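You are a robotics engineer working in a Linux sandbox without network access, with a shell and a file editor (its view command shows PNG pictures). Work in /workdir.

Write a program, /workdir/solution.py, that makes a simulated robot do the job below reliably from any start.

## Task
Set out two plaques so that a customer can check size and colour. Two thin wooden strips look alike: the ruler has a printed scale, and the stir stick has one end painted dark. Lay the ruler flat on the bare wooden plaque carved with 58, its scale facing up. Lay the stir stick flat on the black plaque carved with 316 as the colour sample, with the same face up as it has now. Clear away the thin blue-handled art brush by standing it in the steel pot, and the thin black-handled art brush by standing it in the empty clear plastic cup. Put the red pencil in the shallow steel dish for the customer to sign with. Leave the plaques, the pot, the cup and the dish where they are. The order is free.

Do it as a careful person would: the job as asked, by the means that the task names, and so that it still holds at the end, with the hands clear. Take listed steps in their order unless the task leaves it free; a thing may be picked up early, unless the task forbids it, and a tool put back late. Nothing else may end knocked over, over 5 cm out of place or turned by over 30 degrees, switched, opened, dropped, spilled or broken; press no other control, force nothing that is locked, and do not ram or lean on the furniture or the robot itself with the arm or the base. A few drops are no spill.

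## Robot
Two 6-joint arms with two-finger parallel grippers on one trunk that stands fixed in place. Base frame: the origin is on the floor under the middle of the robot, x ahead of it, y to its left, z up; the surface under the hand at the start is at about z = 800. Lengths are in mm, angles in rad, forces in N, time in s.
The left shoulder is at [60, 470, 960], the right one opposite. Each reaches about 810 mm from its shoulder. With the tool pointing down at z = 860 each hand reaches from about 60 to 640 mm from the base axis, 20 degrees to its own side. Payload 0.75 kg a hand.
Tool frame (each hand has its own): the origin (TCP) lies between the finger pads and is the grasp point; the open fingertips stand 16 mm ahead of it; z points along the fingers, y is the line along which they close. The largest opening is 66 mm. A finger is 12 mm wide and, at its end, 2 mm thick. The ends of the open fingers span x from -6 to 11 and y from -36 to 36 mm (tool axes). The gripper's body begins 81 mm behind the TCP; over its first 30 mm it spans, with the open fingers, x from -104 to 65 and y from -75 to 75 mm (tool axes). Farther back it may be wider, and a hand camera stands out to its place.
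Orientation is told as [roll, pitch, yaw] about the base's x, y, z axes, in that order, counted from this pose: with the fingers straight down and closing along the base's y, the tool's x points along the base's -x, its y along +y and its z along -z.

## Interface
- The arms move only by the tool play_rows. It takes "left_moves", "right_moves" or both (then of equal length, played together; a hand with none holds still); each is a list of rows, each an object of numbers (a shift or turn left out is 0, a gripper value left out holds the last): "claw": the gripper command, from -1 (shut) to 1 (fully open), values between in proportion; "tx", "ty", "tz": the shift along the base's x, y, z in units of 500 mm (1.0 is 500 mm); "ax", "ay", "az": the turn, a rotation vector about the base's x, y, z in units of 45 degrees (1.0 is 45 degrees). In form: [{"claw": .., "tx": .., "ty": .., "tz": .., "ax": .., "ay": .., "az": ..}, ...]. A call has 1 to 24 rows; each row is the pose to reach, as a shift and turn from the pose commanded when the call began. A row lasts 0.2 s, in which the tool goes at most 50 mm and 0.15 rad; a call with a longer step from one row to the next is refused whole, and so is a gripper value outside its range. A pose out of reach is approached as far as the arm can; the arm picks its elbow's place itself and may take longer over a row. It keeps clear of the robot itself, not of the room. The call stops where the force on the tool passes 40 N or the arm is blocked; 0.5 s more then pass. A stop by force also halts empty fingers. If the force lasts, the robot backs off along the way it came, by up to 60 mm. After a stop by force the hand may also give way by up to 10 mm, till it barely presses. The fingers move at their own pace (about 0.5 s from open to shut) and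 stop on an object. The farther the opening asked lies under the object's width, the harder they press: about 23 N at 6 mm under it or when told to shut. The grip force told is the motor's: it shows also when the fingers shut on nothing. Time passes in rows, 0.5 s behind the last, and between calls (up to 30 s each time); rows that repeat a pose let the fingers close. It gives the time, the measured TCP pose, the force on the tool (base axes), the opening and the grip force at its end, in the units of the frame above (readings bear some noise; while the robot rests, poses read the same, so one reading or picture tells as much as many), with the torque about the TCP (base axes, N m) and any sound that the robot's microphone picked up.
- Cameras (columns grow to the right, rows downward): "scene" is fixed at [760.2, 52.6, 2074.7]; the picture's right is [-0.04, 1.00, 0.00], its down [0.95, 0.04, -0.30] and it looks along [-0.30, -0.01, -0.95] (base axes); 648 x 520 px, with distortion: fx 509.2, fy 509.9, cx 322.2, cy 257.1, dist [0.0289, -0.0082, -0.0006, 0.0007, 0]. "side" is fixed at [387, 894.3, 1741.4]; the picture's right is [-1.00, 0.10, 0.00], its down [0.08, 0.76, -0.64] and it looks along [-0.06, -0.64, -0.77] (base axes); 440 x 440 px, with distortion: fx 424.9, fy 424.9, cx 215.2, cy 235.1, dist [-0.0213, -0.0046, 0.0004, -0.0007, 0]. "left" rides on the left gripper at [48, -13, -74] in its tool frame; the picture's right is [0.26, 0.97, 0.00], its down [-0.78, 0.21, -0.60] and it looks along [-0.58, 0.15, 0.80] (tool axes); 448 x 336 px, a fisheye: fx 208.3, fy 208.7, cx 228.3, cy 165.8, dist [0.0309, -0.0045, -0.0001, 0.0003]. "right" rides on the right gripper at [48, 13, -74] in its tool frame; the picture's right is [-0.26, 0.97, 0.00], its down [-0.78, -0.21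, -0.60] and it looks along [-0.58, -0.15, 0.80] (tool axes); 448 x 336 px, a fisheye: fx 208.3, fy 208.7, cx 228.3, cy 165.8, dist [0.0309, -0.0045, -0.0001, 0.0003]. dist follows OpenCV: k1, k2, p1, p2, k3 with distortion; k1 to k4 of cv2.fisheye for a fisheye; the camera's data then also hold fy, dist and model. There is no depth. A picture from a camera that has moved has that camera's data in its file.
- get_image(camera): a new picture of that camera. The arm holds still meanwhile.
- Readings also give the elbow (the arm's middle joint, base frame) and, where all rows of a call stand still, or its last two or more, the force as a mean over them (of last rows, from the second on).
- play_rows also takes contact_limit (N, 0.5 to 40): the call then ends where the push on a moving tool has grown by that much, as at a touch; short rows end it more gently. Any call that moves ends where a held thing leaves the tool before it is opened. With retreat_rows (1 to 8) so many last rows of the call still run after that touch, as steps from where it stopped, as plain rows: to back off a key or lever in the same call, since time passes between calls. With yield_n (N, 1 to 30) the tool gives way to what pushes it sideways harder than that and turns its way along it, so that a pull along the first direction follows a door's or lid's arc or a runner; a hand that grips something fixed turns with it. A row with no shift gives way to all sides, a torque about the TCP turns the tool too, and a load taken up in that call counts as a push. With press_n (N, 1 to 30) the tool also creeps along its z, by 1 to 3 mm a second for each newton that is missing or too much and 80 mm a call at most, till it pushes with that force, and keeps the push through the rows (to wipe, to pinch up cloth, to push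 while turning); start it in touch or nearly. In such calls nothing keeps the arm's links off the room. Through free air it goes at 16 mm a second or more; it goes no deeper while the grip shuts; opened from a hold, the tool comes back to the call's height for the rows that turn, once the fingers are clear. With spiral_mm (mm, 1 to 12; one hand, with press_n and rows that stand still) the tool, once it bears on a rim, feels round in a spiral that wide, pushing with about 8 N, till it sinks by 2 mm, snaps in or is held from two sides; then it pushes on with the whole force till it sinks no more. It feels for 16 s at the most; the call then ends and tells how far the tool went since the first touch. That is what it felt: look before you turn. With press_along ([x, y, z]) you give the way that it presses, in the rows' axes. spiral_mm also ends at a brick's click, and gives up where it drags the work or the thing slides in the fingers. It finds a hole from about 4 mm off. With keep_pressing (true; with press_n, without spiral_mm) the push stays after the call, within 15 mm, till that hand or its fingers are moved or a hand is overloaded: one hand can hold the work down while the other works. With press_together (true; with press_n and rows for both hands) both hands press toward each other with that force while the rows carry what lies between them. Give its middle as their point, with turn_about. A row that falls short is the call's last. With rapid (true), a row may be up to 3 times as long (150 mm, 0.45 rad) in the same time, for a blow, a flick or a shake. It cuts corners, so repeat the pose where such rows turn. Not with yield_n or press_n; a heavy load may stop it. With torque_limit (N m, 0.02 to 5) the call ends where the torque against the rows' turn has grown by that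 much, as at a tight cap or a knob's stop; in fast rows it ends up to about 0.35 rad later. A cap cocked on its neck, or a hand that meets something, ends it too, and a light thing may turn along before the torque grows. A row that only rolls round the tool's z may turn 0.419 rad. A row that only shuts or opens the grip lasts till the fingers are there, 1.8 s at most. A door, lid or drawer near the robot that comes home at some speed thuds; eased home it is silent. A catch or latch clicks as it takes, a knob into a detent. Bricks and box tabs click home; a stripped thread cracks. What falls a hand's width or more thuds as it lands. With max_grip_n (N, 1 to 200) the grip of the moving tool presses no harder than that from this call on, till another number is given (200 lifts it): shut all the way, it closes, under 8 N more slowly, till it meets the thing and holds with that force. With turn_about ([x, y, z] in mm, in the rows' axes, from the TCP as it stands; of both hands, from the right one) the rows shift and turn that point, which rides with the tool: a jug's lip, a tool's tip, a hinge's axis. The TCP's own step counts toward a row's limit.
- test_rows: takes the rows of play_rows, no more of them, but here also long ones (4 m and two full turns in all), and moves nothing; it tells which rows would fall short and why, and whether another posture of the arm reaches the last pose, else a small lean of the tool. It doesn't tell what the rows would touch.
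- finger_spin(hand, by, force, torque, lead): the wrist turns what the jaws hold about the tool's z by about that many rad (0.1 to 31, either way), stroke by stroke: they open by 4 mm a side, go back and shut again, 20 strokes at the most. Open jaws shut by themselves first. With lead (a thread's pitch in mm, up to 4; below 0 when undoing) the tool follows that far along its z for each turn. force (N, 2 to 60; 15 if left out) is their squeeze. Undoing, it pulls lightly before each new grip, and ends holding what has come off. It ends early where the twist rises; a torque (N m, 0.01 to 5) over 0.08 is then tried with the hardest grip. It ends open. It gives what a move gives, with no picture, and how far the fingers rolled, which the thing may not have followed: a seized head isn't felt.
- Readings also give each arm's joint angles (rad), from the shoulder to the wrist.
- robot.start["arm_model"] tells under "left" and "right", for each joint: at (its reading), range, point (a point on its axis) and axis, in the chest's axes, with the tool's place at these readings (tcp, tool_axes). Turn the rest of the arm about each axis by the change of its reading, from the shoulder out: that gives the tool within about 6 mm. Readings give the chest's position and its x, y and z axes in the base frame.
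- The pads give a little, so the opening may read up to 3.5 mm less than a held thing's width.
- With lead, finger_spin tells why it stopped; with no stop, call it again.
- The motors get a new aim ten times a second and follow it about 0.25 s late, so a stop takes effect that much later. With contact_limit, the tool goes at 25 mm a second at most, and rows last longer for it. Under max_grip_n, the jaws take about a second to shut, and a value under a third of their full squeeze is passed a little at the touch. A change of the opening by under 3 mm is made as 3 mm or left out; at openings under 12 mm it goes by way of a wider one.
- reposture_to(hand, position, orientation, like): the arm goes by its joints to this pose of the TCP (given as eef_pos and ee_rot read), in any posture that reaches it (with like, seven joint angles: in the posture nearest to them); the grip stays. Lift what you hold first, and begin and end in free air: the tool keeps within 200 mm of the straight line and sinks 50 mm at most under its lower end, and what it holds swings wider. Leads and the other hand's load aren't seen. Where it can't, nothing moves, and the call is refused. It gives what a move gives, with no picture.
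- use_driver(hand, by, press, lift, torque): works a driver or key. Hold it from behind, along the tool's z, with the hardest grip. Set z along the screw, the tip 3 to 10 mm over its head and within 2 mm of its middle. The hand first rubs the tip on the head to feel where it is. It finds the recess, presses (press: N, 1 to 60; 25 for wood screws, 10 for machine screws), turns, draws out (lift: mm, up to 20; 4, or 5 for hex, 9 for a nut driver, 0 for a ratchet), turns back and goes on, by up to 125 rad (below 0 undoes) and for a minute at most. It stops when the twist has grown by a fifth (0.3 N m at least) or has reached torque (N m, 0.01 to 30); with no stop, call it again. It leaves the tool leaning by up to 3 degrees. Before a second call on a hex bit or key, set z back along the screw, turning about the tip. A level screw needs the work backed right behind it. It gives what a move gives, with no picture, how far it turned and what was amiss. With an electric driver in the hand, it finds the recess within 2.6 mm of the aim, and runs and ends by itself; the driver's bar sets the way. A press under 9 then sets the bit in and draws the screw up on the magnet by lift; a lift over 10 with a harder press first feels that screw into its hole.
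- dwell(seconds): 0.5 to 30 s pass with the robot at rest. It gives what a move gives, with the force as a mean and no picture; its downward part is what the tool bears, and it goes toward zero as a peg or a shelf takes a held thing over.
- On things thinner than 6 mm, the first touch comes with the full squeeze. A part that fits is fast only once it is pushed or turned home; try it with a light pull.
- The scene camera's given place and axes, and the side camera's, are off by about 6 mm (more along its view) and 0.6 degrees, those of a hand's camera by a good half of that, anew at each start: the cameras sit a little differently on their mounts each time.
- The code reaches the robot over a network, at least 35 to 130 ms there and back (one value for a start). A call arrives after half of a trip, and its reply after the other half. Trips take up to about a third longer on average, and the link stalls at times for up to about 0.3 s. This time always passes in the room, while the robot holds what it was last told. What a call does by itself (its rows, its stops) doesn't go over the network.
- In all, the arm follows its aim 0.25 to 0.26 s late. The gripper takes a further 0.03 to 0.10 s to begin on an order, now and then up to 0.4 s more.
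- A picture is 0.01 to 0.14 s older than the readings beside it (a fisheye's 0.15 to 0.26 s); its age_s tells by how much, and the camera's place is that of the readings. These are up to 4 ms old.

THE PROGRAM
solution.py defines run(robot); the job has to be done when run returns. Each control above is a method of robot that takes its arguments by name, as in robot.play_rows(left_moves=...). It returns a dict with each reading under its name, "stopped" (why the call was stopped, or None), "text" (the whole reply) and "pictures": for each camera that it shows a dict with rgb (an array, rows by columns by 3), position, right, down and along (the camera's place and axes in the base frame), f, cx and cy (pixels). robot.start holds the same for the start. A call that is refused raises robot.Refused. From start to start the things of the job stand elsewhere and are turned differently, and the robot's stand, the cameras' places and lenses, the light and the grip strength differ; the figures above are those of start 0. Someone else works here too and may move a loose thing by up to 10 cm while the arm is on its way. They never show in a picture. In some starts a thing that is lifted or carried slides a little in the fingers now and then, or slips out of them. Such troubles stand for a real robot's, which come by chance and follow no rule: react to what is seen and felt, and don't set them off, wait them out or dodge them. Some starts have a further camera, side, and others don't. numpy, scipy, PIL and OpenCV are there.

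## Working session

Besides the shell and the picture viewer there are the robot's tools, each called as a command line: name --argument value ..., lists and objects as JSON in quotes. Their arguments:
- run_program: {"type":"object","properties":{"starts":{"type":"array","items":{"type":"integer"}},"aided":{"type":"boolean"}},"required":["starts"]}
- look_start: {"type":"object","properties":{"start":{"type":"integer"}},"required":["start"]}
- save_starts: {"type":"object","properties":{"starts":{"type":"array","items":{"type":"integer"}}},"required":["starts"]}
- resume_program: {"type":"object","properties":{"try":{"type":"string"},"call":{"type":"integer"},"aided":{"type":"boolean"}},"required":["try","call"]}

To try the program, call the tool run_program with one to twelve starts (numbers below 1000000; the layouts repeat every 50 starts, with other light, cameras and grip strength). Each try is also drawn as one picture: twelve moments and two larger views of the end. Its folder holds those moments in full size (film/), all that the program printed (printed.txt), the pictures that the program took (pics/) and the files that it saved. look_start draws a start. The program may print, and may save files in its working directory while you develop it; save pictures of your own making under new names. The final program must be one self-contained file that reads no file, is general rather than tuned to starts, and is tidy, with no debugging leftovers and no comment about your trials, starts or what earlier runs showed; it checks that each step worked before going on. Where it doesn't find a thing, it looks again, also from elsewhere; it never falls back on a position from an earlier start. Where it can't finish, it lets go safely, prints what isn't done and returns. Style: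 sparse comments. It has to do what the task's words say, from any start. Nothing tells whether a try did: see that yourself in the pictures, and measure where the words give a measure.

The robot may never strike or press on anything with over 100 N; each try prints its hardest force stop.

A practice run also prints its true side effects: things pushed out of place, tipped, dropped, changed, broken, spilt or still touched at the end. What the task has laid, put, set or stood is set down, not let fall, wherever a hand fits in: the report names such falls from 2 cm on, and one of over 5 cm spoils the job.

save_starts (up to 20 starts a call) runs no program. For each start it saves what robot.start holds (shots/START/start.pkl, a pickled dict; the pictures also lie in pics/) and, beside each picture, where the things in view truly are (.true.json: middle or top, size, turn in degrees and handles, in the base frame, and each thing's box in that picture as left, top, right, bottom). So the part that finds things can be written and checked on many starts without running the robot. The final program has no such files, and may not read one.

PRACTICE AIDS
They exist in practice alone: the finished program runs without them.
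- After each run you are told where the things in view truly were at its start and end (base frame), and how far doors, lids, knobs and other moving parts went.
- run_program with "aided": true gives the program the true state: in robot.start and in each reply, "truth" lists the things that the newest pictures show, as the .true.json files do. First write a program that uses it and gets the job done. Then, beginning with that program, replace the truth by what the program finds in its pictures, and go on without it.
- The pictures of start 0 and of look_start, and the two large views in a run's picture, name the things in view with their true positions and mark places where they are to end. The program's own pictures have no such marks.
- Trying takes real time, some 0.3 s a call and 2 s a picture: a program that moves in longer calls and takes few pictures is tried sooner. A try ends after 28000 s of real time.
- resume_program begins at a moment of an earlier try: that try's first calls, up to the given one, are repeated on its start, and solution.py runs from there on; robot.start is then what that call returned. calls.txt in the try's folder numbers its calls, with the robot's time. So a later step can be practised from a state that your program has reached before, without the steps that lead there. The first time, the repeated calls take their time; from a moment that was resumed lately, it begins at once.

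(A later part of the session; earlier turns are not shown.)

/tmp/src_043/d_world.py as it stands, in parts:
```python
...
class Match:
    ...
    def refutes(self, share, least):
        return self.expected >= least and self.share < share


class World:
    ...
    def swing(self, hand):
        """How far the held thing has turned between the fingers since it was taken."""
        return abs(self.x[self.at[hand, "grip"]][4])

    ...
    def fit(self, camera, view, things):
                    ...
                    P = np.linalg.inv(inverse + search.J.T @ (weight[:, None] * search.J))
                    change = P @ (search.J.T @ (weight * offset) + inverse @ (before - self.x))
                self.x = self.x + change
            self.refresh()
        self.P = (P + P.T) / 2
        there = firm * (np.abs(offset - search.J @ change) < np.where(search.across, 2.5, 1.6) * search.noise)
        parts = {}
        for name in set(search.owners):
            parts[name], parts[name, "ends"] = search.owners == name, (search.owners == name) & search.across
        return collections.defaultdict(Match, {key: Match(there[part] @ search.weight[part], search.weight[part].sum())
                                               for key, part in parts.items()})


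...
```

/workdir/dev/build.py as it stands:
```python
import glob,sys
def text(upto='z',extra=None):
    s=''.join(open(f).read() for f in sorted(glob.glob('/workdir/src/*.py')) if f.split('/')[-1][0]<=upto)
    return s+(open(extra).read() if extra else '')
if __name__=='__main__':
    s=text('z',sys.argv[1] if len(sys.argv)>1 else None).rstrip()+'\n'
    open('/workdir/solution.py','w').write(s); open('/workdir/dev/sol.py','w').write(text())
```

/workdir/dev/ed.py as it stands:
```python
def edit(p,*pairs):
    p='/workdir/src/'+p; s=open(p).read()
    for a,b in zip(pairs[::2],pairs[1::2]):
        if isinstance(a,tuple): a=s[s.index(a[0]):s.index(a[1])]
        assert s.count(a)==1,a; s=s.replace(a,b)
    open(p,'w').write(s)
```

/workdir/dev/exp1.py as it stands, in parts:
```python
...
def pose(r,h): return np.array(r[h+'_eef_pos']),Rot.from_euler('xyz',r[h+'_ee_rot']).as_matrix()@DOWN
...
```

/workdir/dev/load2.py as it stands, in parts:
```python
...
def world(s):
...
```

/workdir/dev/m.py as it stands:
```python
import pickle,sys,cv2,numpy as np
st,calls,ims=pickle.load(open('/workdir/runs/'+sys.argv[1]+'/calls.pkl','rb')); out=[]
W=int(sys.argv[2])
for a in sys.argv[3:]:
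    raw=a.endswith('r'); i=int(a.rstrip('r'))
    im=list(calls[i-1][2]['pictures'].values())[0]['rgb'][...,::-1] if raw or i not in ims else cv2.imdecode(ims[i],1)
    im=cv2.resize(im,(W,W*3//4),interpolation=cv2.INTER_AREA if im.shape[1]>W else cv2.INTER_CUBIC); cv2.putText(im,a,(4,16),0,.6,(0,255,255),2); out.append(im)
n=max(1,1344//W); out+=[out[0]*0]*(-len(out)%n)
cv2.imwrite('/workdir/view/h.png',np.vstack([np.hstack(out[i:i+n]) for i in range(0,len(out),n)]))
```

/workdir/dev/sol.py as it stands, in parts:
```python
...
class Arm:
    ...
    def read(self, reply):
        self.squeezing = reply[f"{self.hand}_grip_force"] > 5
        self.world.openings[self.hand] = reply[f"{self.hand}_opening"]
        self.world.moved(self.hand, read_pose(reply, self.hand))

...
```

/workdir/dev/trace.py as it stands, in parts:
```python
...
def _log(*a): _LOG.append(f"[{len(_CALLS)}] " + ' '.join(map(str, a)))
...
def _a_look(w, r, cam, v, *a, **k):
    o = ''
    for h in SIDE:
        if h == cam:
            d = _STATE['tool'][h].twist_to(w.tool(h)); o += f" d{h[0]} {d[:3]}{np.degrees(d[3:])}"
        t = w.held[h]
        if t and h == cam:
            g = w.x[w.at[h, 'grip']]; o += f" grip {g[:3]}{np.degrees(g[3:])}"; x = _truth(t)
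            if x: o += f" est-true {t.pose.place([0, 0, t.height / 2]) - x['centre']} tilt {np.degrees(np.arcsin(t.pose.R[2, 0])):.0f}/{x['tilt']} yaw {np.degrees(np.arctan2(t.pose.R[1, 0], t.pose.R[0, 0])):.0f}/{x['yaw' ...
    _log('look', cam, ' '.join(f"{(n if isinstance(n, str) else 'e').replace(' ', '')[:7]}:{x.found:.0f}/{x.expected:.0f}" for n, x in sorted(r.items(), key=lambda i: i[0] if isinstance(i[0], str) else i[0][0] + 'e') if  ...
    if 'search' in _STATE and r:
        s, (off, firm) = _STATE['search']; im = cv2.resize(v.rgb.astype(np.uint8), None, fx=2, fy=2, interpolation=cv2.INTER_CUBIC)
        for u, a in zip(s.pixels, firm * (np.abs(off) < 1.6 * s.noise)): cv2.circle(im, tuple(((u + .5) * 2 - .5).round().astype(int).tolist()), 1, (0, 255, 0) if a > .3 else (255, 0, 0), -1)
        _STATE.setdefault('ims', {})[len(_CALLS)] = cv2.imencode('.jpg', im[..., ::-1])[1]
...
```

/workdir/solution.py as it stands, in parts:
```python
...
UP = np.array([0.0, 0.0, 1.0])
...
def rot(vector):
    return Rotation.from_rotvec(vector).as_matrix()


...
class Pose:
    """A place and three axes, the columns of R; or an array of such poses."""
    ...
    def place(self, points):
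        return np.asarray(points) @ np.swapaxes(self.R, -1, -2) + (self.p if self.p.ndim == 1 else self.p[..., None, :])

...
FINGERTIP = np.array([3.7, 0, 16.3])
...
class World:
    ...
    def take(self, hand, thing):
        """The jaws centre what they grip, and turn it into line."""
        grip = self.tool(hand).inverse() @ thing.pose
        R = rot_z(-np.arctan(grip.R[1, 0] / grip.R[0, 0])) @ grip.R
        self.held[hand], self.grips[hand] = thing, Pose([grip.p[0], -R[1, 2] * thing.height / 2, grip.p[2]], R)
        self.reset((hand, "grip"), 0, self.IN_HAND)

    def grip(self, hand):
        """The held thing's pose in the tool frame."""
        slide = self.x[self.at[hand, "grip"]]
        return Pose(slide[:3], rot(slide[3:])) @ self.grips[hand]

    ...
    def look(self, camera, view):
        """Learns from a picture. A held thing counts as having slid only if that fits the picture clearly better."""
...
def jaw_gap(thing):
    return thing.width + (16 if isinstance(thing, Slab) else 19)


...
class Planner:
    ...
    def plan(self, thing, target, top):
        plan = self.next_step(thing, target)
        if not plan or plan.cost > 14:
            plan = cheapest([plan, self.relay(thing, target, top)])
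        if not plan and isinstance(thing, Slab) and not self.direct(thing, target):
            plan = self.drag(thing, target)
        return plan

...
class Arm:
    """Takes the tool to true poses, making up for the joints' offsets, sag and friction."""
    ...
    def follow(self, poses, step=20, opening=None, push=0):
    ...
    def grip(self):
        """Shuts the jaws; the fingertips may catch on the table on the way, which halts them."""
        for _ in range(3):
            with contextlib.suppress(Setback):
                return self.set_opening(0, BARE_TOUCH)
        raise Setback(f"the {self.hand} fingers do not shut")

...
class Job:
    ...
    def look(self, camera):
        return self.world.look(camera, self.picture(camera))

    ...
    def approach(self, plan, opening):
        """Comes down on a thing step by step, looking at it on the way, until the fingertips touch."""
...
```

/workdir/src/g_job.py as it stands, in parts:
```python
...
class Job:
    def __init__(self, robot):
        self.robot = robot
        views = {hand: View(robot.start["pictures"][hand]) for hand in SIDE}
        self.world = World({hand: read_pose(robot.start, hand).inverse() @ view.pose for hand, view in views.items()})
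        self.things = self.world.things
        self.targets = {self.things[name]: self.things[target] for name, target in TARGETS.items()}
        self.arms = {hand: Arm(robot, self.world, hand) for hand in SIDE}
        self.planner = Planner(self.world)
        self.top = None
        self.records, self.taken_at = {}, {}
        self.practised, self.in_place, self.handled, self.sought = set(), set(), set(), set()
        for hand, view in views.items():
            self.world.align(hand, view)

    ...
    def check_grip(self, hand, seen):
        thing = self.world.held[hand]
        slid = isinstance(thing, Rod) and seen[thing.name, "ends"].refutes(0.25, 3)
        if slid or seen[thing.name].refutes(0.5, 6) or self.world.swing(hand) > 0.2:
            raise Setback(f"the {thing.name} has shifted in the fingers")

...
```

run_program --starts '[275,224,235,272,322,320,325,293,343,366,253,256]'

```text
start 275: the program ran to its end; ended at 248 s after 154 calls; force stops 0; side effects: none; picture: runs/044_start275/film.png
truly, at the start (base frame, mm): ruler middle [493.0, -442.0, 801.0], turned 84.0 degrees; bare plaque middle [610.0, -350.0, 809.0], turned -90.0 degrees; stir stick middle [470.0, 140.0, 802.0], turned -90.0 degrees; black plaque middle [610.0, 110.0, 809.0], turned -90.0 degrees; art brush middle [392.0, 130.0, 805.0], turned -71.0 degrees; brush pot middle [500.0, -110.0, 852.0], turned -90.0 degrees; art brush middle [316.0, -421.0, 805.0], turned 87.0 degrees; mixing cup middle [363.0, -206.0, 843.0], turned 144.0 degrees; pencil middle [351.0, -104.0, 804.0], turned 177.0 degrees; steel parts dish middle [535.0, 416.0, 820.0], turned -73.0 degrees; right table drawer middle [510.0, -255.0, 701.0], slid to 0.0 (shut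 0.0, open 320.0)
truly, at the end (base frame, mm): ruler middle [610.0, -349.0, 821.0], turned 90.0 degrees; bare plaque middle [610.0, -350.0, 809.0], turned -90.0 degrees; stir stick middle [604.0, 130.0, 821.0], turned -90.0 degrees; black plaque middle [610.0, 110.0, 809.0], turned -90.0 degrees; art brush middle [526.0, -116.0, 899.0], turned -15.0 degrees; brush pot middle [500.0, -110.0, 852.0], turned -90.0 degrees; art brush middle [322.0, -199.0, 890.0], turned 168.0 degrees; mixing cup middle [363.0, -206.0, 843.0], turned 144.0 degrees; pencil middle [512.0, 382.0, 834.0], turned -120.0 degrees; steel parts dish middle [535.0, 416.0, 820.0], turned -73.0 degrees
truly, parts that move: right table drawer slides from 0 (shut) to 320 (open) mm: 0 at the start, 0 to 0 on the way, 0 at the end; middle table drawer slides from 0 (shut) to 320 (open) mm: 0 at the start, 0 to 0 on the way, 0 at the end

start 224: the program ran to its end; ended at 247 s after 152 calls; force stops 0; side effects: none; picture: runs/044_start224/film.png
truly, at the start (base frame, mm): ruler middle [472.0, -553.0, 801.0], turned 83.0 degrees; bare plaque middle [665.0, -428.0, 809.0], turned 81.0 degrees; stir stick middle [492.0, 59.0, 802.0], turned -82.0 degrees; black plaque middle [610.0, 61.0, 809.0], turned -90.0 degrees; art brush middle [344.0, 198.0, 805.0], turned 80.0 degrees; brush pot middle [494.0, -212.0, 852.0], turned 154.0 degrees; art brush middle [315.0, -454.0, 805.0], turned 93.0 degrees; mixing cup middle [357.0, -276.0, 843.0], turned -5.0 degrees; pencil middle [371.0, -106.0, 804.0], turned 95.0 degrees; steel parts dish middle [484.0, 435.0, 820.0], turned 93.0 degrees; right table drawer middle [511.0, -305.0, 701.0], slid to 0.0 (shut 0.0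, open 320.0)
truly, at the end (base frame, mm): ruler middle [655.0, -428.0, 821.0], turned 81.0 degrees; bare plaque middle [665.0, -428.0, 809.0], turned 81.0 degrees; stir stick middle [591.0, 72.0, 821.0], turned -90.0 degrees; black plaque middle [610.0, 61.0, 809.0], turned -90.0 degrees; art brush middle [511.0, -232.0, 899.0], turned -49.0 degrees; brush pot middle [494.0, -212.0, 852.0], turned 154.0 degrees; art brush middle [317.0, -266.0, 891.0], turned 166.0 degrees; mixing cup middle [357.0, -276.0, 843.0], turned -5.0 degrees; pencil middle [445.0, 459.0, 836.0], turned 151.0 degrees; steel parts dish middle [484.0, 435.0, 820.0], turned 93.0 degrees
truly, parts that move: right table drawer slides from 0 (shut) to 320 (open) mm: 0 at the start, 0 to 0 on the way, 0 at the end; middle table drawer slides from 0 (shut) to 320 (open) mm: 0 at the start, 0 to 0 on the way, 0 at the end

start 235: the program ran to its end; ended at 240 s after 157 calls; force stops 0; side effects: none; picture: runs/044_start235/film.png
truly, at the start (base frame, mm): ruler middle [420.0, -370.0, 801.0], turned -90.0 degrees; bare plaque middle [592.0, -417.0, 809.0], turned 114.0 degrees; stir stick middle [430.0, 115.0, 802.0], turned -89.0 degrees; black plaque middle [560.0, 110.0, 809.0], turned -90.0 degrees; art brush middle [290.0, 238.0, 805.0], turned 117.0 degrees; brush pot middle [450.0, -110.0, 852.0], turned -90.0 degrees; art brush middle [350.0, -488.0, 805.0], turned -114.0 degrees; mixing cup middle [278.0, -202.0, 843.0], turned 98.0 degrees; pencil middle [312.0, -34.0, 804.0], turned 50.0 degrees; steel parts dish middle [410.0, 449.0, 820.0], turned 166.0 degrees
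truly, at the end (base frame, mm): ruler middle [593.0, -421.0, 821.0], turned -66.0 degrees; bare plaque middle [592.0, -417.0, 809.0], turned 114.0 degrees; stir stick middle [549.0, 111.0, 821.0], turned -90.0 degrees; black plaque middle [560.0, 110.0, 809.0], turned -90.0 degrees; art brush middle [471.0, -126.0, 899.0], turned -30.0 degrees; brush pot middle [450.0, -110.0, 852.0], turned -90.0 degrees; art brush middle [286.0, -242.0, 890.0], turned -77.0 degrees; mixing cup middle [278.0, -201.0, 843.0], turned 98.0 degrees; pencil middle [382.0, 476.0, 834.0], turned 136.0 degrees; steel parts dish middle [410.0, 449.0, 820.0], turned 166.0 degrees

start 272: the program ran to its end; ended at 206 s after 138 calls; force stops 0; side effects: none; picture: runs/044_start272/film.png
truly, at the start (base frame, mm): ruler middle [413.0, -424.0, 801.0], turned 89.0 degrees; bare plaque middle [538.0, -381.0, 809.0], turned 97.0 degrees; stir stick middle [450.0, 123.0, 802.0], turned 89.0 degrees; black plaque middle [560.0, 110.0, 809.0], turned -90.0 degrees; art brush middle [262.0, 146.0, 805.0], turned 83.0 degrees; brush pot middle [424.0, -97.0, 852.0], turned 0.0 degrees; art brush middle [299.0, -504.0, 805.0], turned 132.0 degrees; mixing cup middle [309.0, -242.0, 843.0], turned 115.0 degrees; pencil middle [293.0, -79.0, 804.0], turned -139.0 degrees; steel parts dish middle [408.0, 463.0, 820.0], turned -177.0 degrees
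truly, at the end (base frame, mm): ruler middle [537.0, -379.0, 821.0], turned 97.0 degrees; bare plaque middle [538.0, -381.0, 809.0], turned 97.0 degrees; stir stick middle [550.0, 137.0, 821.0], turned 90.0 degrees; black plaque middle [560.0, 111.0, 809.0], turned -90.0 degrees; art brush middle [448.0, -108.0, 899.0], turned -25.0 degrees; brush pot middle [424.0, -97.0, 852.0], turned 0.0 degrees; art brush middle [269.0, -243.0, 891.0], turned -179.0 degrees; mixing cup middle [310.0, -242.0, 843.0], turned 115.0 degrees; pencil middle [397.0, 498.0, 833.0], turned -74.0 degrees; steel parts dish middle [408.0, 463.0, 820.0], turned -177.0 degrees

start 322: the program ran to its end; ended at 196 s after 131 calls; force stops 0; side effects: none; picture: runs/044_start322/film.png
truly, at the start (base frame, mm): ruler middle [413.0, -424.0, 801.0], turned 89.0 degrees; bare plaque middle [538.0, -381.0, 809.0], turned 97.0 degrees; stir stick middle [450.0, 123.0, 802.0], turned 89.0 degrees; black plaque middle [560.0, 110.0, 809.0], turned -90.0 degrees; art brush middle [262.0, 146.0, 805.0], turned 83.0 degrees; brush pot middle [424.0, -97.0, 852.0], turned 0.0 degrees; art brush middle [299.0, -504.0, 805.0], turned 132.0 degrees; mixing cup middle [309.0, -242.0, 843.0], turned 115.0 degrees; pencil middle [293.0, -79.0, 804.0], turned -139.0 degrees; steel parts dish middle [408.0, 463.0, 820.0], turned -177.0 degrees
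truly, at the end (base frame, mm): ruler middle [539.0, -387.0, 821.0], turned 97.0 degrees; bare plaque middle [538.0, -381.0, 809.0], turned 97.0 degrees; stir stick middle [551.0, 134.0, 821.0], turned 90.0 degrees; black plaque middle [560.0, 110.0, 809.0], turned -90.0 degrees; art brush middle [448.0, -108.0, 899.0], turned -27.0 degrees; brush pot middle [424.0, -97.0, 852.0], turned 0.0 degrees; art brush middle [268.0, -242.0, 891.0], turned 180.0 degrees; mixing cup middle [309.0, -242.0, 843.0], turned 115.0 degrees; pencil middle [396.0, 499.0, 833.0], turned -74.0 degrees; steel parts dish middle [408.0, 463.0, 820.0], turned -177.0 degrees

start 320: the program ran to its end; ended at 316 s after 190 calls; force stops 0; side effects: none; picture: runs/044_start320/film.png
truly, at the start (base frame, mm): ruler middle [420.0, -370.0, 801.0], turned -90.0 degrees; bare plaque middle [562.0, -450.0, 809.0], turned -88.0 degrees; stir stick middle [452.0, 141.0, 802.0], turned -90.0 degrees; black plaque middle [560.0, 111.0, 809.0], turned -90.0 degrees; art brush middle [314.0, 241.0, 805.0], turned 94.0 degrees; brush pot middle [473.0, -166.0, 852.0], turned 83.0 degrees; art brush middle [300.0, -395.0, 805.0], turned 86.0 degrees; mixing cup middle [296.0, -185.0, 843.0], turned -108.0 degrees; pencil middle [386.0, -68.0, 804.0], turned -180.0 degrees; steel parts dish middle [482.0, 460.0, 820.0], turned -175.0 degrees
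truly, at the end (base frame, mm): ruler middle [561.0, -437.0, 821.0], turned -88.0 degrees; bare plaque middle [562.0, -450.0, 809.0], turned -88.0 degrees; stir stick middle [568.0, 111.0, 821.0], turned -91.0 degrees; black plaque middle [567.0, 109.0, 809.0], turned -91.0 degrees; art brush middle [497.0, -177.0, 899.0], turned -30.0 degrees; brush pot middle [473.0, -166.0, 852.0], turned 83.0 degrees; art brush middle [257.0, -195.0, 890.0], turned -164.0 degrees; mixing cup middle [296.0, -185.0, 843.0], turned -108.0 degrees; pencil middle [461.0, 428.0, 833.0], turned -120.0 degrees; steel parts dish middle [482.0, 460.0, 820.0], turned -175.0 degrees
Trying again: the stir stick slipped out of the fingers.
Trying again: the stir stick slipped out of the fingers.

start 325: the program ran to its end; ended at 322 s after 206 calls; force stops 2, the hardest at 40 N; side effects: none; picture: runs/044_start325/film.png
truly, at the start (base frame, mm): ruler middle [493.0, -442.0, 801.0], turned 84.0 degrees; bare plaque middle [610.0, -350.0, 809.0], turned -90.0 degrees; stir stick middle [470.0, 140.0, 802.0], turned -90.0 degrees; black plaque middle [610.0, 111.0, 809.0], turned -90.0 degrees; art brush middle [392.0, 130.0, 805.0], turned -71.0 degrees; brush pot middle [500.0, -110.0, 852.0], turned -90.0 degrees; art brush middle [316.0, -421.0, 805.0], turned 87.0 degrees; mixing cup middle [363.0, -206.0, 843.0], turned 144.0 degrees; pencil middle [351.0, -104.0, 804.0], turned 177.0 degrees; steel parts dish middle [535.0, 416.0, 820.0], turned -73.0 degrees; right table drawer middle [511.0, -255.0, 701.0], slid to 0.0 (shut 0.0, open 320.0)
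truly, at the end (base frame, mm): ruler middle [611.0, -350.0, 822.0], turned 91.0 degrees; bare plaque middle [612.0, -350.0, 809.0], turned -90.0 degrees; stir stick middle [601.0, 131.0, 821.0], turned -90.0 degrees; black plaque middle [610.0, 111.0, 809.0], turned -90.0 degrees; art brush middle [526.0, -116.0, 899.0], turned -14.0 degrees; brush pot middle [500.0, -110.0, 852.0], turned -90.0 degrees; art brush middle [322.0, -204.0, 890.0], turned 178.0 degrees; mixing cup middle [363.0, -206.0, 843.0], turned 144.0 degrees; pencil middle [512.0, 381.0, 834.0], turned -120.0 degrees; steel parts dish middle [535.0, 416.0, 820.0], turned -73.0 degrees
truly, parts that move: right table drawer slides from 0 (shut) to 320 (open) mm: 0 at the start, 0 to 0 on the way, 0 at the end; middle table drawer slides from 0 (shut) to 320 (open) mm: 0 at the start, 0 to 0 on the way, 0 at the end
Trying again: the ruler slipped out of the fingers.
Trying again: the ruler slipped out of the fingers.
Trying again: the pencil is not where it was.

start 293: the program ran to its end; ended at 390 s after 223 calls; force stops 0; side effects: none; picture: runs/044_start293/film.png
truly, at the start (base frame, mm): ruler middle [370.0, -320.0, 801.0], turned -90.0 degrees; bare plaque middle [505.0, -349.0, 809.0], turned -78.0 degrees; stir stick middle [341.0, 244.0, 802.0], turned 68.0 degrees; black plaque middle [510.0, 160.0, 809.0], turned -90.0 degrees; art brush middle [215.0, 324.0, 805.0], turned -87.0 degrees; brush pot middle [374.0, -31.0, 852.0], turned 55.0 degrees; art brush middle [229.0, -444.0, 805.0], turned 85.0 degrees; mixing cup middle [264.0, -170.0, 843.0], turned 42.0 degrees; pencil middle [230.0, 109.0, 804.0], turned -88.0 degrees; steel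 parts dish middle [363.0, 520.0, 820.0], turned 33.0 degrees
truly, at the end (base frame, mm): ruler middle [505.0, -348.0, 821.0], turned -78.0 degrees; bare plaque middle [505.0, -349.0, 809.0], turned -78.0 degrees; stir stick middle [511.0, 162.0, 821.0], turned 90.0 degrees; black plaque middle [510.0, 160.0, 809.0], turned -90.0 degrees; art brush middle [370.0, -57.0, 899.0], turned -102.0 degrees; brush pot middle [374.0, -31.0, 852.0], turned 55.0 degrees; art brush middle [244.0, -135.0, 890.0], turned 120.0 degrees; mixing cup middle [264.0, -171.0, 843.0], turned 42.0 degrees; pencil middle [331.0, 530.0, 832.0], turned -17.0 degrees; steel parts dish middle [363.0, 520.0, 820.0], turned 33.0 degrees
Trying again: the ruler is not where it was.
Trying again: the black brush has shifted in the fingers.
Trying again: the black brush has shifted in the fingers.
Trying again: the black brush has shifted in the fingers.

start 343: the program ran to its end; ended at 251 s after 157 calls; force stops 1, the hardest at 40 N; side effects: none; picture: runs/044_start343/film.png
truly, at the start (base frame, mm): ruler middle [370.0, -320.0, 801.0], turned -90.0 degrees; bare plaque middle [505.0, -349.0, 809.0], turned -78.0 degrees; stir stick middle [341.0, 244.0, 802.0], turned 68.0 degrees; black plaque middle [510.0, 160.0, 809.0], turned -90.0 degrees; art brush middle [215.0, 324.0, 805.0], turned -87.0 degrees; brush pot middle [374.0, -31.0, 852.0], turned 55.0 degrees; art brush middle [229.0, -444.0, 805.0], turned 85.0 degrees; mixing cup middle [264.0, -170.0, 843.0], turned 42.0 degrees; pencil middle [230.0, 109.0, 804.0], turned -88.0 degrees; steel parts dish middle [363.0, 520.0, 820.0], turned 33.0 degrees
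truly, at the end (base frame, mm): ruler middle [504.0, -349.0, 821.0], turned -78.0 degrees; bare plaque middle [505.0, -349.0, 809.0], turned -78.0 degrees; stir stick middle [509.0, 167.0, 821.0], turned 90.0 degrees; black plaque middle [510.0, 160.0, 809.0], turned -90.0 degrees; art brush middle [372.0, -57.0, 899.0], turned -91.0 degrees; brush pot middle [374.0, -31.0, 852.0], turned 55.0 degrees; art brush middle [244.0, -134.0, 890.0], turned 119.0 degrees; mixing cup middle [264.0, -170.0, 843.0], turned 42.0 degrees; pencil middle [323.0, 532.0, 834.0], turned -15.0 degrees; steel parts dish middle [363.0, 520.0, 820.0], turned 33.0 degrees
Trying again: the black brush has shifted in the fingers.

start 366: the program ran to its end; ended at 206 s after 133 calls; force stops 0; side effects: none; picture: runs/044_start366/film.png
truly, at the start (base frame, mm): ruler middle [377.0, -378.0, 801.0], turned -89.0 degrees; bare plaque middle [514.0, -384.0, 809.0], turned 94.0 degrees; stir stick middle [392.0, 126.0, 802.0], turned 95.0 degrees; black plaque middle [510.0, 111.0, 809.0], turned -90.0 degrees; art brush middle [222.0, 259.0, 805.0], turned 89.0 degrees; brush pot middle [400.0, -110.0, 852.0], turned -90.0 degrees; art brush middle [302.0, -449.0, 805.0], turned 106.0 degrees; mixing cup middle [264.0, -130.0, 843.0], turned 129.0 degrees; pencil middle [265.0, 38.0, 804.0], turned -139.0 degrees; steel parts dish middle [310.0, 477.0, 820.0], turned -83.0 degrees; sanding block middle [680.0, -115.0, 815.0], turned -10.0 degrees
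truly, at the end (base frame, mm): ruler middle [512.0, -382.0, 821.0], turned -87.0 degrees; bare plaque middle [514.0, -384.0, 809.0], turned 94.0 degrees; stir stick middle [510.0, 113.0, 821.0], turned 90.0 degrees; black plaque middle [510.0, 111.0, 809.0], turned -90.0 degrees; art brush middle [400.0, -137.0, 899.0], turned -91.0 degrees; brush pot middle [400.0, -110.0, 852.0], turned -90.0 degrees; art brush middle [286.0, -164.0, 891.0], turned -59.0 degrees; mixing cup middle [264.0, -130.0, 843.0], turned 129.0 degrees; pencil middle [279.0, 496.0, 833.0], turned -32.0 degrees; steel parts dish middle [310.0, 477.0, 820.0], turned -83.0 degrees

start 253: the program ran to its end; ended at 223 s after 150 calls; force stops 0; side effects: none; picture: runs/044_start253/film.png
truly, at the start (base frame, mm): ruler middle [420.0, -320.0, 801.0], turned -90.0 degrees; bare plaque middle [523.0, -400.0, 809.0], turned -89.0 degrees; stir stick middle [420.0, 190.0, 802.0], turned -90.0 degrees; black plaque middle [560.0, 160.0, 809.0], turned -90.0 degrees; art brush middle [298.0, 327.0, 805.0], turned -50.0 degrees; brush pot middle [450.0, -60.0, 852.0], turned -90.0 degrees; art brush middle [271.0, -353.0, 805.0], turned -72.0 degrees; mixing cup middle [333.0, -169.0, 843.0], turned 104.0 degrees; pencil middle [315.0, -16.0, 804.0], turned 20.0 degrees; steel parts dish middle [355.0, 544.0, 820.0], turned 76.0 degrees
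truly, at the end (base frame, mm): ruler middle [524.0, -391.0, 821.0], turned -89.0 degrees; bare plaque middle [523.0, -400.0, 809.0], turned -89.0 degrees; stir stick middle [564.0, 159.0, 821.0], turned -90.0 degrees; black plaque middle [560.0, 160.0, 809.0], turned -90.0 degrees; art brush middle [471.0, -76.0, 899.0], turned -34.0 degrees; brush pot middle [450.0, -60.0, 852.0], turned -90.0 degrees; art brush middle [343.0, -209.0, 890.0], turned -76.0 degrees; mixing cup middle [333.0, -169.0, 843.0], turned 103.0 degrees; pencil middle [329.0, 516.0, 833.0], turned 45.0 degrees; steel parts dish middle [355.0, 544.0, 820.0], turned 76.0 degrees
Trying again: the blue brush is not where it was.

start 256: the program ran to its end; ended at 223 s after 132 calls; force stops 0; side effects: none; picture: runs/044_start256/film.png
truly, at the start (base frame, mm): ruler middle [471.0, -521.0, 801.0], turned -98.0 degrees; bare plaque middle [622.0, -430.0, 809.0], turned 85.0 degrees; stir stick middle [470.0, 90.0, 802.0], turned -90.0 degrees; black plaque middle [610.0, 61.0, 809.0], turned -90.0 degrees; art brush middle [436.0, 83.0, 805.0], turned -87.0 degrees; brush pot middle [500.0, -160.0, 852.0], turned -90.0 degrees; art brush middle [335.0, -545.0, 805.0], turned -60.0 degrees; mixing cup middle [386.0, -258.0, 843.0], turned 64.0 degrees; pencil middle [361.0, -105.0, 804.0], turned 144.0 degrees; steel parts dish middle [525.0, 375.0, 820.0], turned 97.0 degrees; wide foam brush middle [690.0, 378.0, 808.0], turned 78.0 degrees; wide foam brush head middle [708.0, 459.0, 812.0]
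truly, at the end (base frame, mm): ruler middle [622.0, -428.0, 821.0], turned -95.0 degrees; bare plaque middle [622.0, -430.0, 809.0], turned 85.0 degrees; stir stick middle [600.0, 82.0, 821.0], turned -90.0 degrees; black plaque middle [610.0, 61.0, 809.0], turned -90.0 degrees; art brush middle [526.0, -157.0, 899.0], turned 1.0 degrees; brush pot middle [500.0, -160.0, 852.0], turned -90.0 degrees; art brush middle [387.0, -298.0, 890.0], turned -89.0 degrees; mixing cup middle [386.0, -257.0, 843.0], turned 64.0 degrees; pencil middle [484.0, 363.0, 835.0], turned -165.0 degrees; steel parts dish middle [525.0, 375.0, 820.0], turned 97.0 degrees
truly, parts that move: right table drawer slides from 0 (shut) to 320 (open) mm: 0 at the start, 0 to 0 on the way, 0 at the end
```

```bash
cd /workdir/runs; for r in 044_start293 044_start343; do echo == $r; grep -B5 "has shifted" $r/log.txt | cut -c1-230; done; grep -A12 "DELIVER black" 044_start293/log.txt | tail -14 | cut -c1-200; cd ../dev; python m.py 044_start293 448 $(grep "has shifted" ../runs/044_start293/log.txt | sed 's/\[\([0-9]*\)\].*/\1/' | tr '\n' ' ')  $(grep "has shifted" ../runs/044_start293/log.txt | sed 's/\[\([0-9]*\)\].*/\1r/' | tr '\n' ' ')
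```

```text
== 044_start293
[125] look right blackbr:8/11 e:0/3 nearedg:11/11  dr [ 0.1 -0.  -0. ][ 0. -0.  0.] grip [ 0.2 -0.   0.1][ 0.6 -0.  -0. ]
[125] DELIVER black brush>cup right cost 1 spot 15 pitch -20 lean -0.01 flip 1 goal [-11.9 -44.6 101. ] carry
[126]  move r  [ 236. -414. 1090.] err [-0.8  0.7 -0.3] [-0.4  0.   0. ] F [1.6, 0.2, -7.3] o 7.8 t 198.2
[128]  move r  [ 267. -205. 1080.] err [-0.  -0.6  0.4] [-0.1 -0.2 -0.2] F [-8.2, -14.8, -7.7] o 7.8 t 206.9
[129] look right barepla:38/38 blackbr:8/11 e:0/3 blackpl:8/8 nearedg:20/20 pot:6/6 sideedg:19/19  dr [ 2.6  0.8 -0.4][ 0.2 -0.2 -0.3] grip [ 0.9 -0.   0.4][ 0.8 -0.2 -0. ]
[129] SETBACK the black brush has shifted in the fingers
--
[153] look right blackbr:8/11 e:0/3 nearedg:12/12  dr [ 0. -0. -0.][-0. -0. -0.] grip [0.3 0.  0.1][ 0.2 -0.1  0. ]
[153] DELIVER black brush>cup right cost 1 spot 15 pitch -20 lean -0.01 flip 1 goal [-11.9 -44.6 101. ] carry
[154]  move r  [ 236. -415. 1090.] err [-1.3 -1.   0.4] [ 0.2 -0.2  0.1] F [0.9, 3.3, -8.2] o 8.1 t 255.7
[156]  move r  [ 266. -206. 1081.] err [ 0.5  1.5 -0.3] [ 0.2 -0.4 -0.1] F [-7.7, -14.4, -8.2] o 8.1 t 264.4
[157] look right barepla:39/39 blackbr:6/11 e:0/3 blackpl:8/8 nearedg:19/19 pot:7/7 sideedg:19/19  dr [ 1.6  1.  -0.2][ 0.2 -0.1 -0.2] grip [ 0.2 -0.   0.1][ 0.7 -0.1 -0. ]
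[157] SETBACK the black brush has shifted in the fingers
--
[181] look right blackbr:9/11 e:1/3 nearedg:12/12  dr [ 0.2 -0.  -0.1][-0. -0. -0.] grip [-0.2 -0.   0.1][ 0.3 -0.  -0.1]
[181] DELIVER black brush>cup right cost 1 spot 16 pitch -20 lean -0.00 flip 1 goal [-11.9 -44.6 101. ] carry
[182]  move r  [ 236. -418. 1090.] err [ 0.5 -0.1 -1.6] [ 0.1 -0.   0.1] F [1.0, 1.5, -7.9] o 7.8 t 313.8
[184]  move r  [ 266. -205. 1081.] err [-0.5  0.8  2.2] [ 0.1 -0.  -0. ] F [-6.9, -15.2, -8.9] o 8.1 t 322.5
[185] look right barepla:38/38 blackbr:8/11 e:0/3 blackpl:8/8 nearedg:19/19 pot:6/6 sideedg:19/19  dr [ 1.2  0.8 -0. ][ 0.2 -0.2 -0.2] grip [-0.1 -0.1  0.4][ 0.3 -0.1 -0.1]
[185] SETBACK the black brush has shifted in the fingers
== 044_start343
[114] look right blackbr:6/11 e:1/6 nearedg:11/11  dr [ 0.4 -0.  -0.1][ 0. -0. -0.] grip [-2.  0.  0.][-0.1 -0.1  0.1]
[114] DELIVER black brush>cup right cost 1 spot 28 pitch -20 lean -0.00 flip 1 goal [-23.1 -40.  101. ] carry
[115]  move r  [ 232. -401. 1090.] err [-1.4  0.8 -1.6] [0.2 0.1 0.3] F [0.4, 1.4, -8.3] o 7.4 t 176.0
[117]  move r  [ 244. -199. 1078.] err [ 0.7 -0.6  0.2] [ 0.  -0.3 -0.3] F [-7.5, -13.4, -9.0] o 7.4 t 184.0
[118] look right barepla:20/20 blackbr:5/11 e:0/6 nearedg:14/14 pot:7/9 sideedg:31/31  dr [3.8 0.8 1. ][ 0.2 -0.1 -0.4] grip [-2.  0.  0.][-0.2 -0.   0.1]
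[118] SETBACK the black brush has shifted in the fingers
--
[208] DELIVER black brush>cup right cost 1 spot 16 pitch -20 lean -0.01 flip 1 goal [-23.1  40.  101. ] carry
[209]  move r  [ 236. -416. 1090.] err [ 0.4  0.6 -0.4] [ 0.   0.1 -0. ] F [1.7, 1.2, -8.0] o 8.1 t 369.8
[210]  move r  [ 243. -114. 1090.] err [ 0.3 -2.1 -2.4] [-0.3  0.2 -0.1] F [-5.9, -10.1, -4.8] o 8.1 t 373.7
[211] look right blackbr:7/9 e:1/3 blackpl:29/29 nearedg:16/16 pot:15/18  dr [ 1.2 -1.2 -1. ][-0.2 -0.1  0. ] grip [-2.2  0.1  0.1][-0.2 -0.   0.1]
[212]  move r  [ 241. -113. 1031.] err [-1.  -0.8  1.4] [ 0.3  0.1 -0.1] F [2.0, 0.6, 7.0] o 8.1 t 375.5
[213] look right blackbr:8/9 e:2/3 blackpl:14/14 nearedg:16/16 pot:18/21  dr [-0.2  0.1  0.3][ 0.1 -0.1  0.2] grip [-2.3  0.1 -0. ][-0.5  0.1  0.1]
[214] look scene barepla:50/56 blackpl:52/52 cup:15/18 dish:34/37 nearedg:49/54 pot:20/21 sideedg:29/29 
[215]  move r  [ 246. -120.  969.] err [-0.2  1.9  0.5] [-0.1  0.1 -0. ] F [0.4, 1.0, 6.8] o 8.1 t 378.1
[216] look right blackbr:8/9 e:3/3 blackpl:2/2 cup:1/1 nearedg:13/13 pot:15/17  dr [-0.6 -0.6 -0.9][ 0.1 -0.   0.1] grip [-2.1  0.1 -0.1][-0.4  0.2  0.1]
[217] look scene barepla:46/56 blackpl:52/52 cup:2/2 dish:34/37 nearedg:48/53 pot:19/21 sideedg:29/29 
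[218]  move r  [ 249. -124.  940.] err [-0.8 -1.   0.2] [0.  0.4 0.1] F [1.1, 1.7, 7.0] o 8.1 t 379.9
[219]  move r  [ 250. -126.  928.] err [-0.1 -0.9 -0.4] [ 0.  -0.2 -0.2] F [0.3, 1.1, 5.8] o 8.1 t 380.9
[220]  jaws 28.8 -> 28.9 0.1 [ 249.5 -126.9  926.9] 
```

View /workdir/view/h.png

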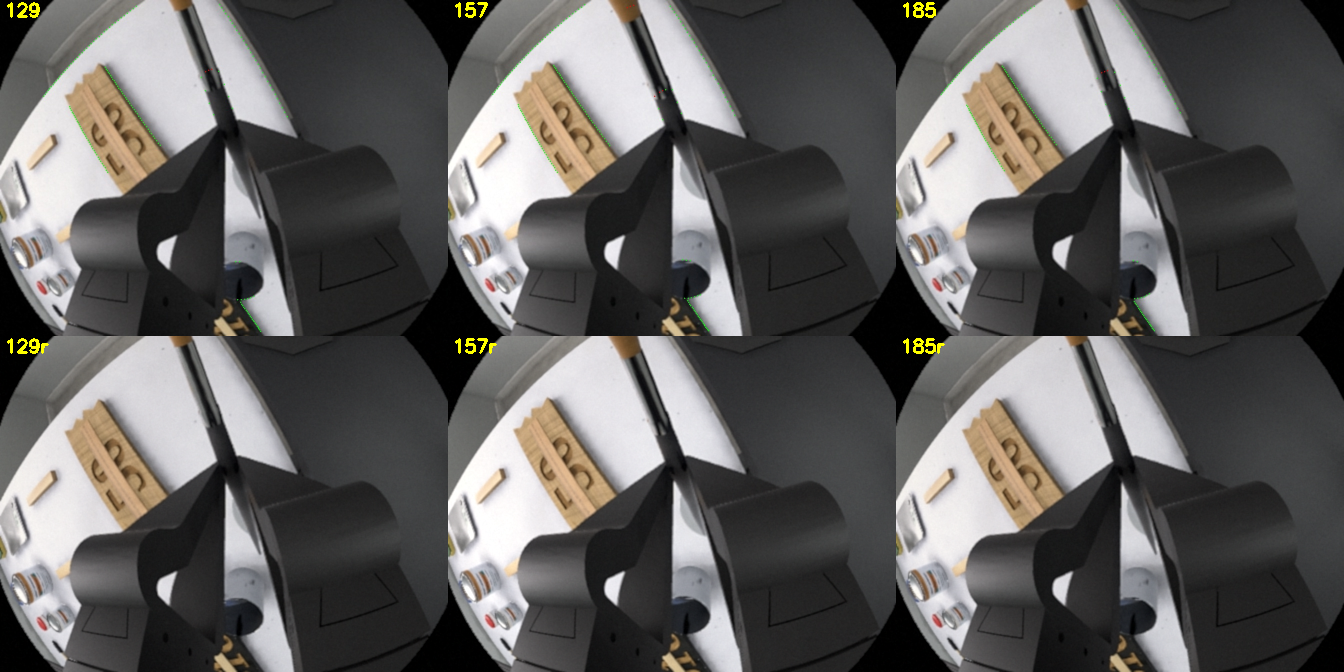

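```bash
cd /workdir/runs; python - <<'E'
import glob,re,collections
key={'pencil':'pencil','blue brush':'bluebru','black brush':'blackbr'}
res=collections.defaultdict(list)
for f in sorted(glob.glob('03[4-9]_*/log.txt')+glob.glob('04*/log.txt')):
    cur=None
    for l in open(f).read().split('\n'):
        m=re.search(r'PICK ([a-z ]+)>(\w+).*spot (\S+) pitch (\S+).* flip (\d)',l)
        if m:
            cur=m.group(1) if m.group(1) in key else None
            if cur: row=[f.split('/')[0].replace('_start',':'),m.group(2),m.group(3),m.group(4),m.group(5)]; res[cur].append(row)
        if not cur: continue
        if 'SURVEY' in l: cur=None; continue
        if 'jaws 0' in l: row.append('|')
        if 'SETBACK' in l: row.append('!')
        m=re.search(r'look (left|right).*'+key[cur]+r':(\d+/\d+)(?: e:(\d+/\d+))?',l)
        if m: row.append(f'{m.group(2)}({m.group(3)})')
for n in ('black brush','blue brush','pencil'):
    print(n,len(res[n]))
    for r in res[n]:
        if '|' not in r: continue
        held=r[r.index('|')+1:]
        sh=[eval(re.search(r'\((.*)\)',h).group(1)) for h in held if '(' in h]; so=[eval(h.split('(')[0]) for h in held if '(' in h]
        if any(s is None or s<.6 for s in sh) or min(so)<.7: print('  ',*r)
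E
```

```text
black brush 39
   043:143 cup 25 -20 1 50/52(4/6) 49/51(7/9) | 11/14(3/6) 11/13(4/6) 11/13(4/6)
   043:243 cup 15 -20 1 48/48(3/3) 48/50(4/6) 48/50(4/6) | 9/11(1/3) 9/11(1/3) 9/11(1/3)
   044:253 cup 15 0 1 54/55(5/6) 43/45(1/3) | 10/11(2/3) 9/11(1/3) 10/11(2/3) 10/11(2/3)
   044:293 cup 15 -20 1 50/51(4/4) 47/50(4/6) 46/49(4/6) | 8/11(0/3) 8/11(0/3) !
   044:293 cup 15 -20 1 52/53(6/6) 46/49(4/6) | 8/11(0/3) 6/11(0/3) !
   044:293 cup 15 -20 1 52/53(6/6) 47/49(5/6) | 9/11(1/3) 8/11(0/3) !
   044:293 cup 15 -20 1 50/53(4/6) 45/49(3/6) 46/49(4/6) | 8/11(0/3) 7/9(1/3) 8/9(2/3) 8/9(3/3)
   044:343 cup 25 -20 1 48/52(2/6) 52/53(6/6) 44/48(3/6) 44/49(3/6) | 6/11(1/6) 5/11(0/6) !
   044:343 cup 15 -20 1 49/49(3/3) 48/50(5/6) ! | 8/11(0/3) 8/9(2/3) 6/9(1/3) 9/10(2/3)
   044:366 cup 15 0 1 56/58(5/6) 53/54(5/6) | 9/11(1/3) 9/11(1/3) 9/11(1/3) 10/11(2/3)
blue brush 49
   034:180 table -12 0 0 50/50(4/4) 58/58(6/6) | 16/16(None) 16/16(None)
   034:181 table -12 0 0 61/62(6/6) 57/57(6/6) | 17/17(None) 16/16(None)
   034:182 table -12 0 0 58/58(6/6) 57/57(6/6) | 18/18(None) 17/17(None)
   034:184 table -12 0 0 60/60(6/6) 57/57(6/6) 57/57(6/6) | 15/15(None) 15/15(None)
   034:186 table -12 0 0 60/60(6/6) 58/58(6/6) 57/57(6/6) | 16/16(None) 16/16(None)
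   034:188 table -12 0 0 60/60(6/6) 55/55(6/6) | 14/14(None) 14/14(None)
   034:189 table -12 0 0 60/62(6/6) 57/57(6/6) 57/57(6/6) | 15/15(None) 15/15(None)
   043:270 table -12 0 0 62/62(6/6) 57/57(6/6) | 15/15(None) 15/15(None)
   043:275 table -12 0 0 61/61(6/6) 55/55(6/6) | 14/14(None) 15/15(None)
   044:224 table -12 0 0 61/61(6/6) 57/57(6/6) | 15/15(None) 15/15(None)
   044:253 pot 15 0 0 54/54(6/6) 50/50(6/6) | 15/15(None) 15/15(None) 15/15(None) 15/15(None)
   044:275 table -12 0 0 61/61(6/6) 56/56(6/6) | 15/15(None) 15/15(None)
   044:320 table -12 0 0 59/60(5/6) 56/56(6/6) | 15/15(None) 15/15(None)
   044:325 table -12 0 0 61/61(6/6) 54/56(6/6) | 14/14(None) 14/14(None)
pencil 36
   034:179 dish 12 0 1 39/39(4/4) 41/41(3/3) | 15/15(None) 12/15(None) 13/15(None)
   034:181 dish 12 -10 1 44/44(3/3) 43/47(3/5) 43/47(3/5) | 14/17(0/1) 16/16(None) 16/16(None)
   034:186 dish 12 -10 1 40/40(3/3) 45/45(3/3) 44/44(3/3) | 14/14(None) 15/15(None) 15/15(None)
   043:143 dish 0 0 0 39/39(3/3) 41/43(3/3) | 16/16(None) 16/16(None) 16/16(None)
   043:270 dish 0 20 1 45/48(3/6) 48/48(6/6) 43/44(3/3) 43/43(3/3) 41/44(3/3) | 19/19(None) 19/19(None) 20/20(None)
   043:275 dish -25 10 0 42/44(4/6) 38/43(4/6) | 8/11(3/3) 1/11(0/3) !
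   044:235 dish 12 0 1 48/48(6/6) 45/45(3/3) | 16/16(None) 16/16(None) 15/16(None) 16/16(None)
   044:293 dish -12 0 0 48/48(6/6) 39/47(6/6) | 15/15(3/3) 14/15(3/3) 10/15(3/3) 15/15(3/3)
```

```bash
cd /workdir/dev; export OMP_NUM_THREADS=1; python - <<'E'
from ed import edit
edit('g_job.py',
'''        thing = self.world.held[hand]
        slid = isinstance(thing, Rod) and seen[thing.name, "ends"].refutes(0.25, 3)
        if slid or seen[thing.name].refutes(0.5, 6) or self.world.swing(hand) > 0.2:
            raise''',
'''        """The marks along a rod may be too faint to see, so their absence counts only once."""
        thing = self.world.held[hand]
        slid = isinstance(thing, Rod) and thing not in self.regripped and seen[thing.name, "ends"].refutes(0.25, 3)
        if slid or seen[thing.name, "sides"].refutes(0.5, 5) or self.world.swing(hand) > 0.2:
            self.regripped.add(thing)
            raise''',
'''        self.practised, self.in_place, self.handled, self.sought = set(), set(), set(), set()
''','''        self.practised, self.in_place, self.handled, self.regripped, self.sought = (set() for _ in range(5))
''')
edit('d_world.py',
'''            parts[name], parts[name, "ends"] = search.owners == name, (search.owners == name) & search.across
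''','''            parts[name] = search.owners == name
            parts[name, "ends"], parts[name, "sides"] = parts[name] & search.across, parts[name] & ~search.across
''')
E
sed -i "s/ if x.expected), o)/ if x.expected and n[1] != 'sides'), o)/" trace.py; grep -n "n\[1\] != 'sides'" trace.py | cut -c1-60; python build.py trace.py; awk 'length>120' ../src/*.py; cat replay.py; cat ends.py
```

```text
43:    _log('look', cam, ' '.join(f"{(n if isinstance(n, str
"""Runs the present program against recorded replies for as long as they fit (open loop)."""
import pickle,sys,os,subprocess
subprocess.run([sys.executable,'build.py','trace.py'])
import importlib.util
spec=importlib.util.spec_from_file_location('solution','/workdir/solution.py'); S=importlib.util.module_from_spec(spec); sys.modules['solution']=S; spec.loader.exec_module(S)
st,calls,_=pickle.load(open('/workdir/runs/'+sys.argv[1]+'/calls.pkl','rb'))
class R:
    start=st; i=0
    class Refused(Exception): pass
    def __getattr__(s,n):
        def f(**k):
            m,kk,r=calls[R.i]
            if m!=n or (n=='get_image' and kk!=k): raise KeyError(f'diverged at {R.i+1}: {n} vs {m}')
            R.i+=1; return r
        return f
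os.makedirs('/workdir/runs/replay',exist_ok=True); os.chdir('/workdir/runs/replay'); S.run(R())
import sys,glob,json,cv2,numpy as np
sys.path.insert(0,'/workdir/dev')
from sol import View,vectors
def top(f,cell=2.0):
    c=json.load(open(f[:-4]+'.json')); c['rgb']=cv2.imread(f); v=View(c)
    x,y=np.meshgrid(np.arange(170,800,cell),np.arange(-680,680,cell),indexing='ij')
    return np.clip(v.colours(v.project(vectors(x,y,820))),0,255).astype(np.uint8)
out=[]
for a in sys.argv[1:]:
    f=a if a.endswith('.png') else sorted(glob.glob(f'/workdir/runs/{a}/pics/*_scene.png'))[-1]
    im=top(f); cv2.putText(im,f.split('/')[-3][4:]+' '+f.split('/')[-1][:3],(4,16),0,.6,(0,255,255),2); out.append(im)
out+=[out[0]*0]*(len(out)%2)
cv2.imwrite('/workdir/view/ends.png',np.vstack([np.hstack(out[i:i+2]) for i in range(0,len(out),2)]))
```

```bash
cd /workdir/dev; export OMP_NUM_THREADS=1; cat > exp10.py <<'E'


# ======== experiment: pivot each rod in the fingers once
_grip = Arm.grip
_pick0 = Job.pick
_DONE = set()
def _pick(j, plan):
    t, arm = plan.thing, j.arms[plan.hand]
    if not isinstance(t, Rod) or t in _DONE or plan.target.name == 'table': return _pick0(j, plan)
    _DONE.add(t)
    angle = np.radians([15, 25, 35, 45][(int(abs(j.robot.start['left_eef_pos'][0]) * 10) + len(_DONE)) % 4])
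    j.approach(plan, jaw_gap(t)); arm.grip(); j.world.take(plan.hand, t); j.taken_at[plan.hand] = T = arm.tool
    spot = plan.grasp.place(FINGERTIP)[0]; long = -np.sign(spot or 1) * t.pose.R[:, 0]
    axis = np.cross(long, UP); tip = T.place(FINGERTIP - [0, 0, 3])
    def turned(a, up=0):
        R = rot(axis * a); return Pose(tip + R @ (T.p - tip) + (up + 3 * a) * UP, R @ T.R)
    a = min(angle, 0.45)
    _log('EXP', t.name, np.degrees(angle))
    arm.follow([turned(a * s) for s in (.25, .5, .75, 1)], 10)
    if angle > a:
        arm.follow([turned(a, 15), turned(a * .6, 15 + 8)], 10)
    arm.follow([turned(a, 35), turned(0, 35 + 60 * np.sin(a))], 10)
    j.look(plan.hand)
Job.pick = _pick
E
sed -i 's/\[15, 25, 35, 45\]/[12, 20, 28, 36]/; s/a = min(angle, 0.45)/a = angle/' exp10.py; cat trace.py exp10.py > /tmp/te.py; cp /tmp/te.py te.py; python build.py te.py; grep -c "EXP" ../solution.py
```

```text
1
```

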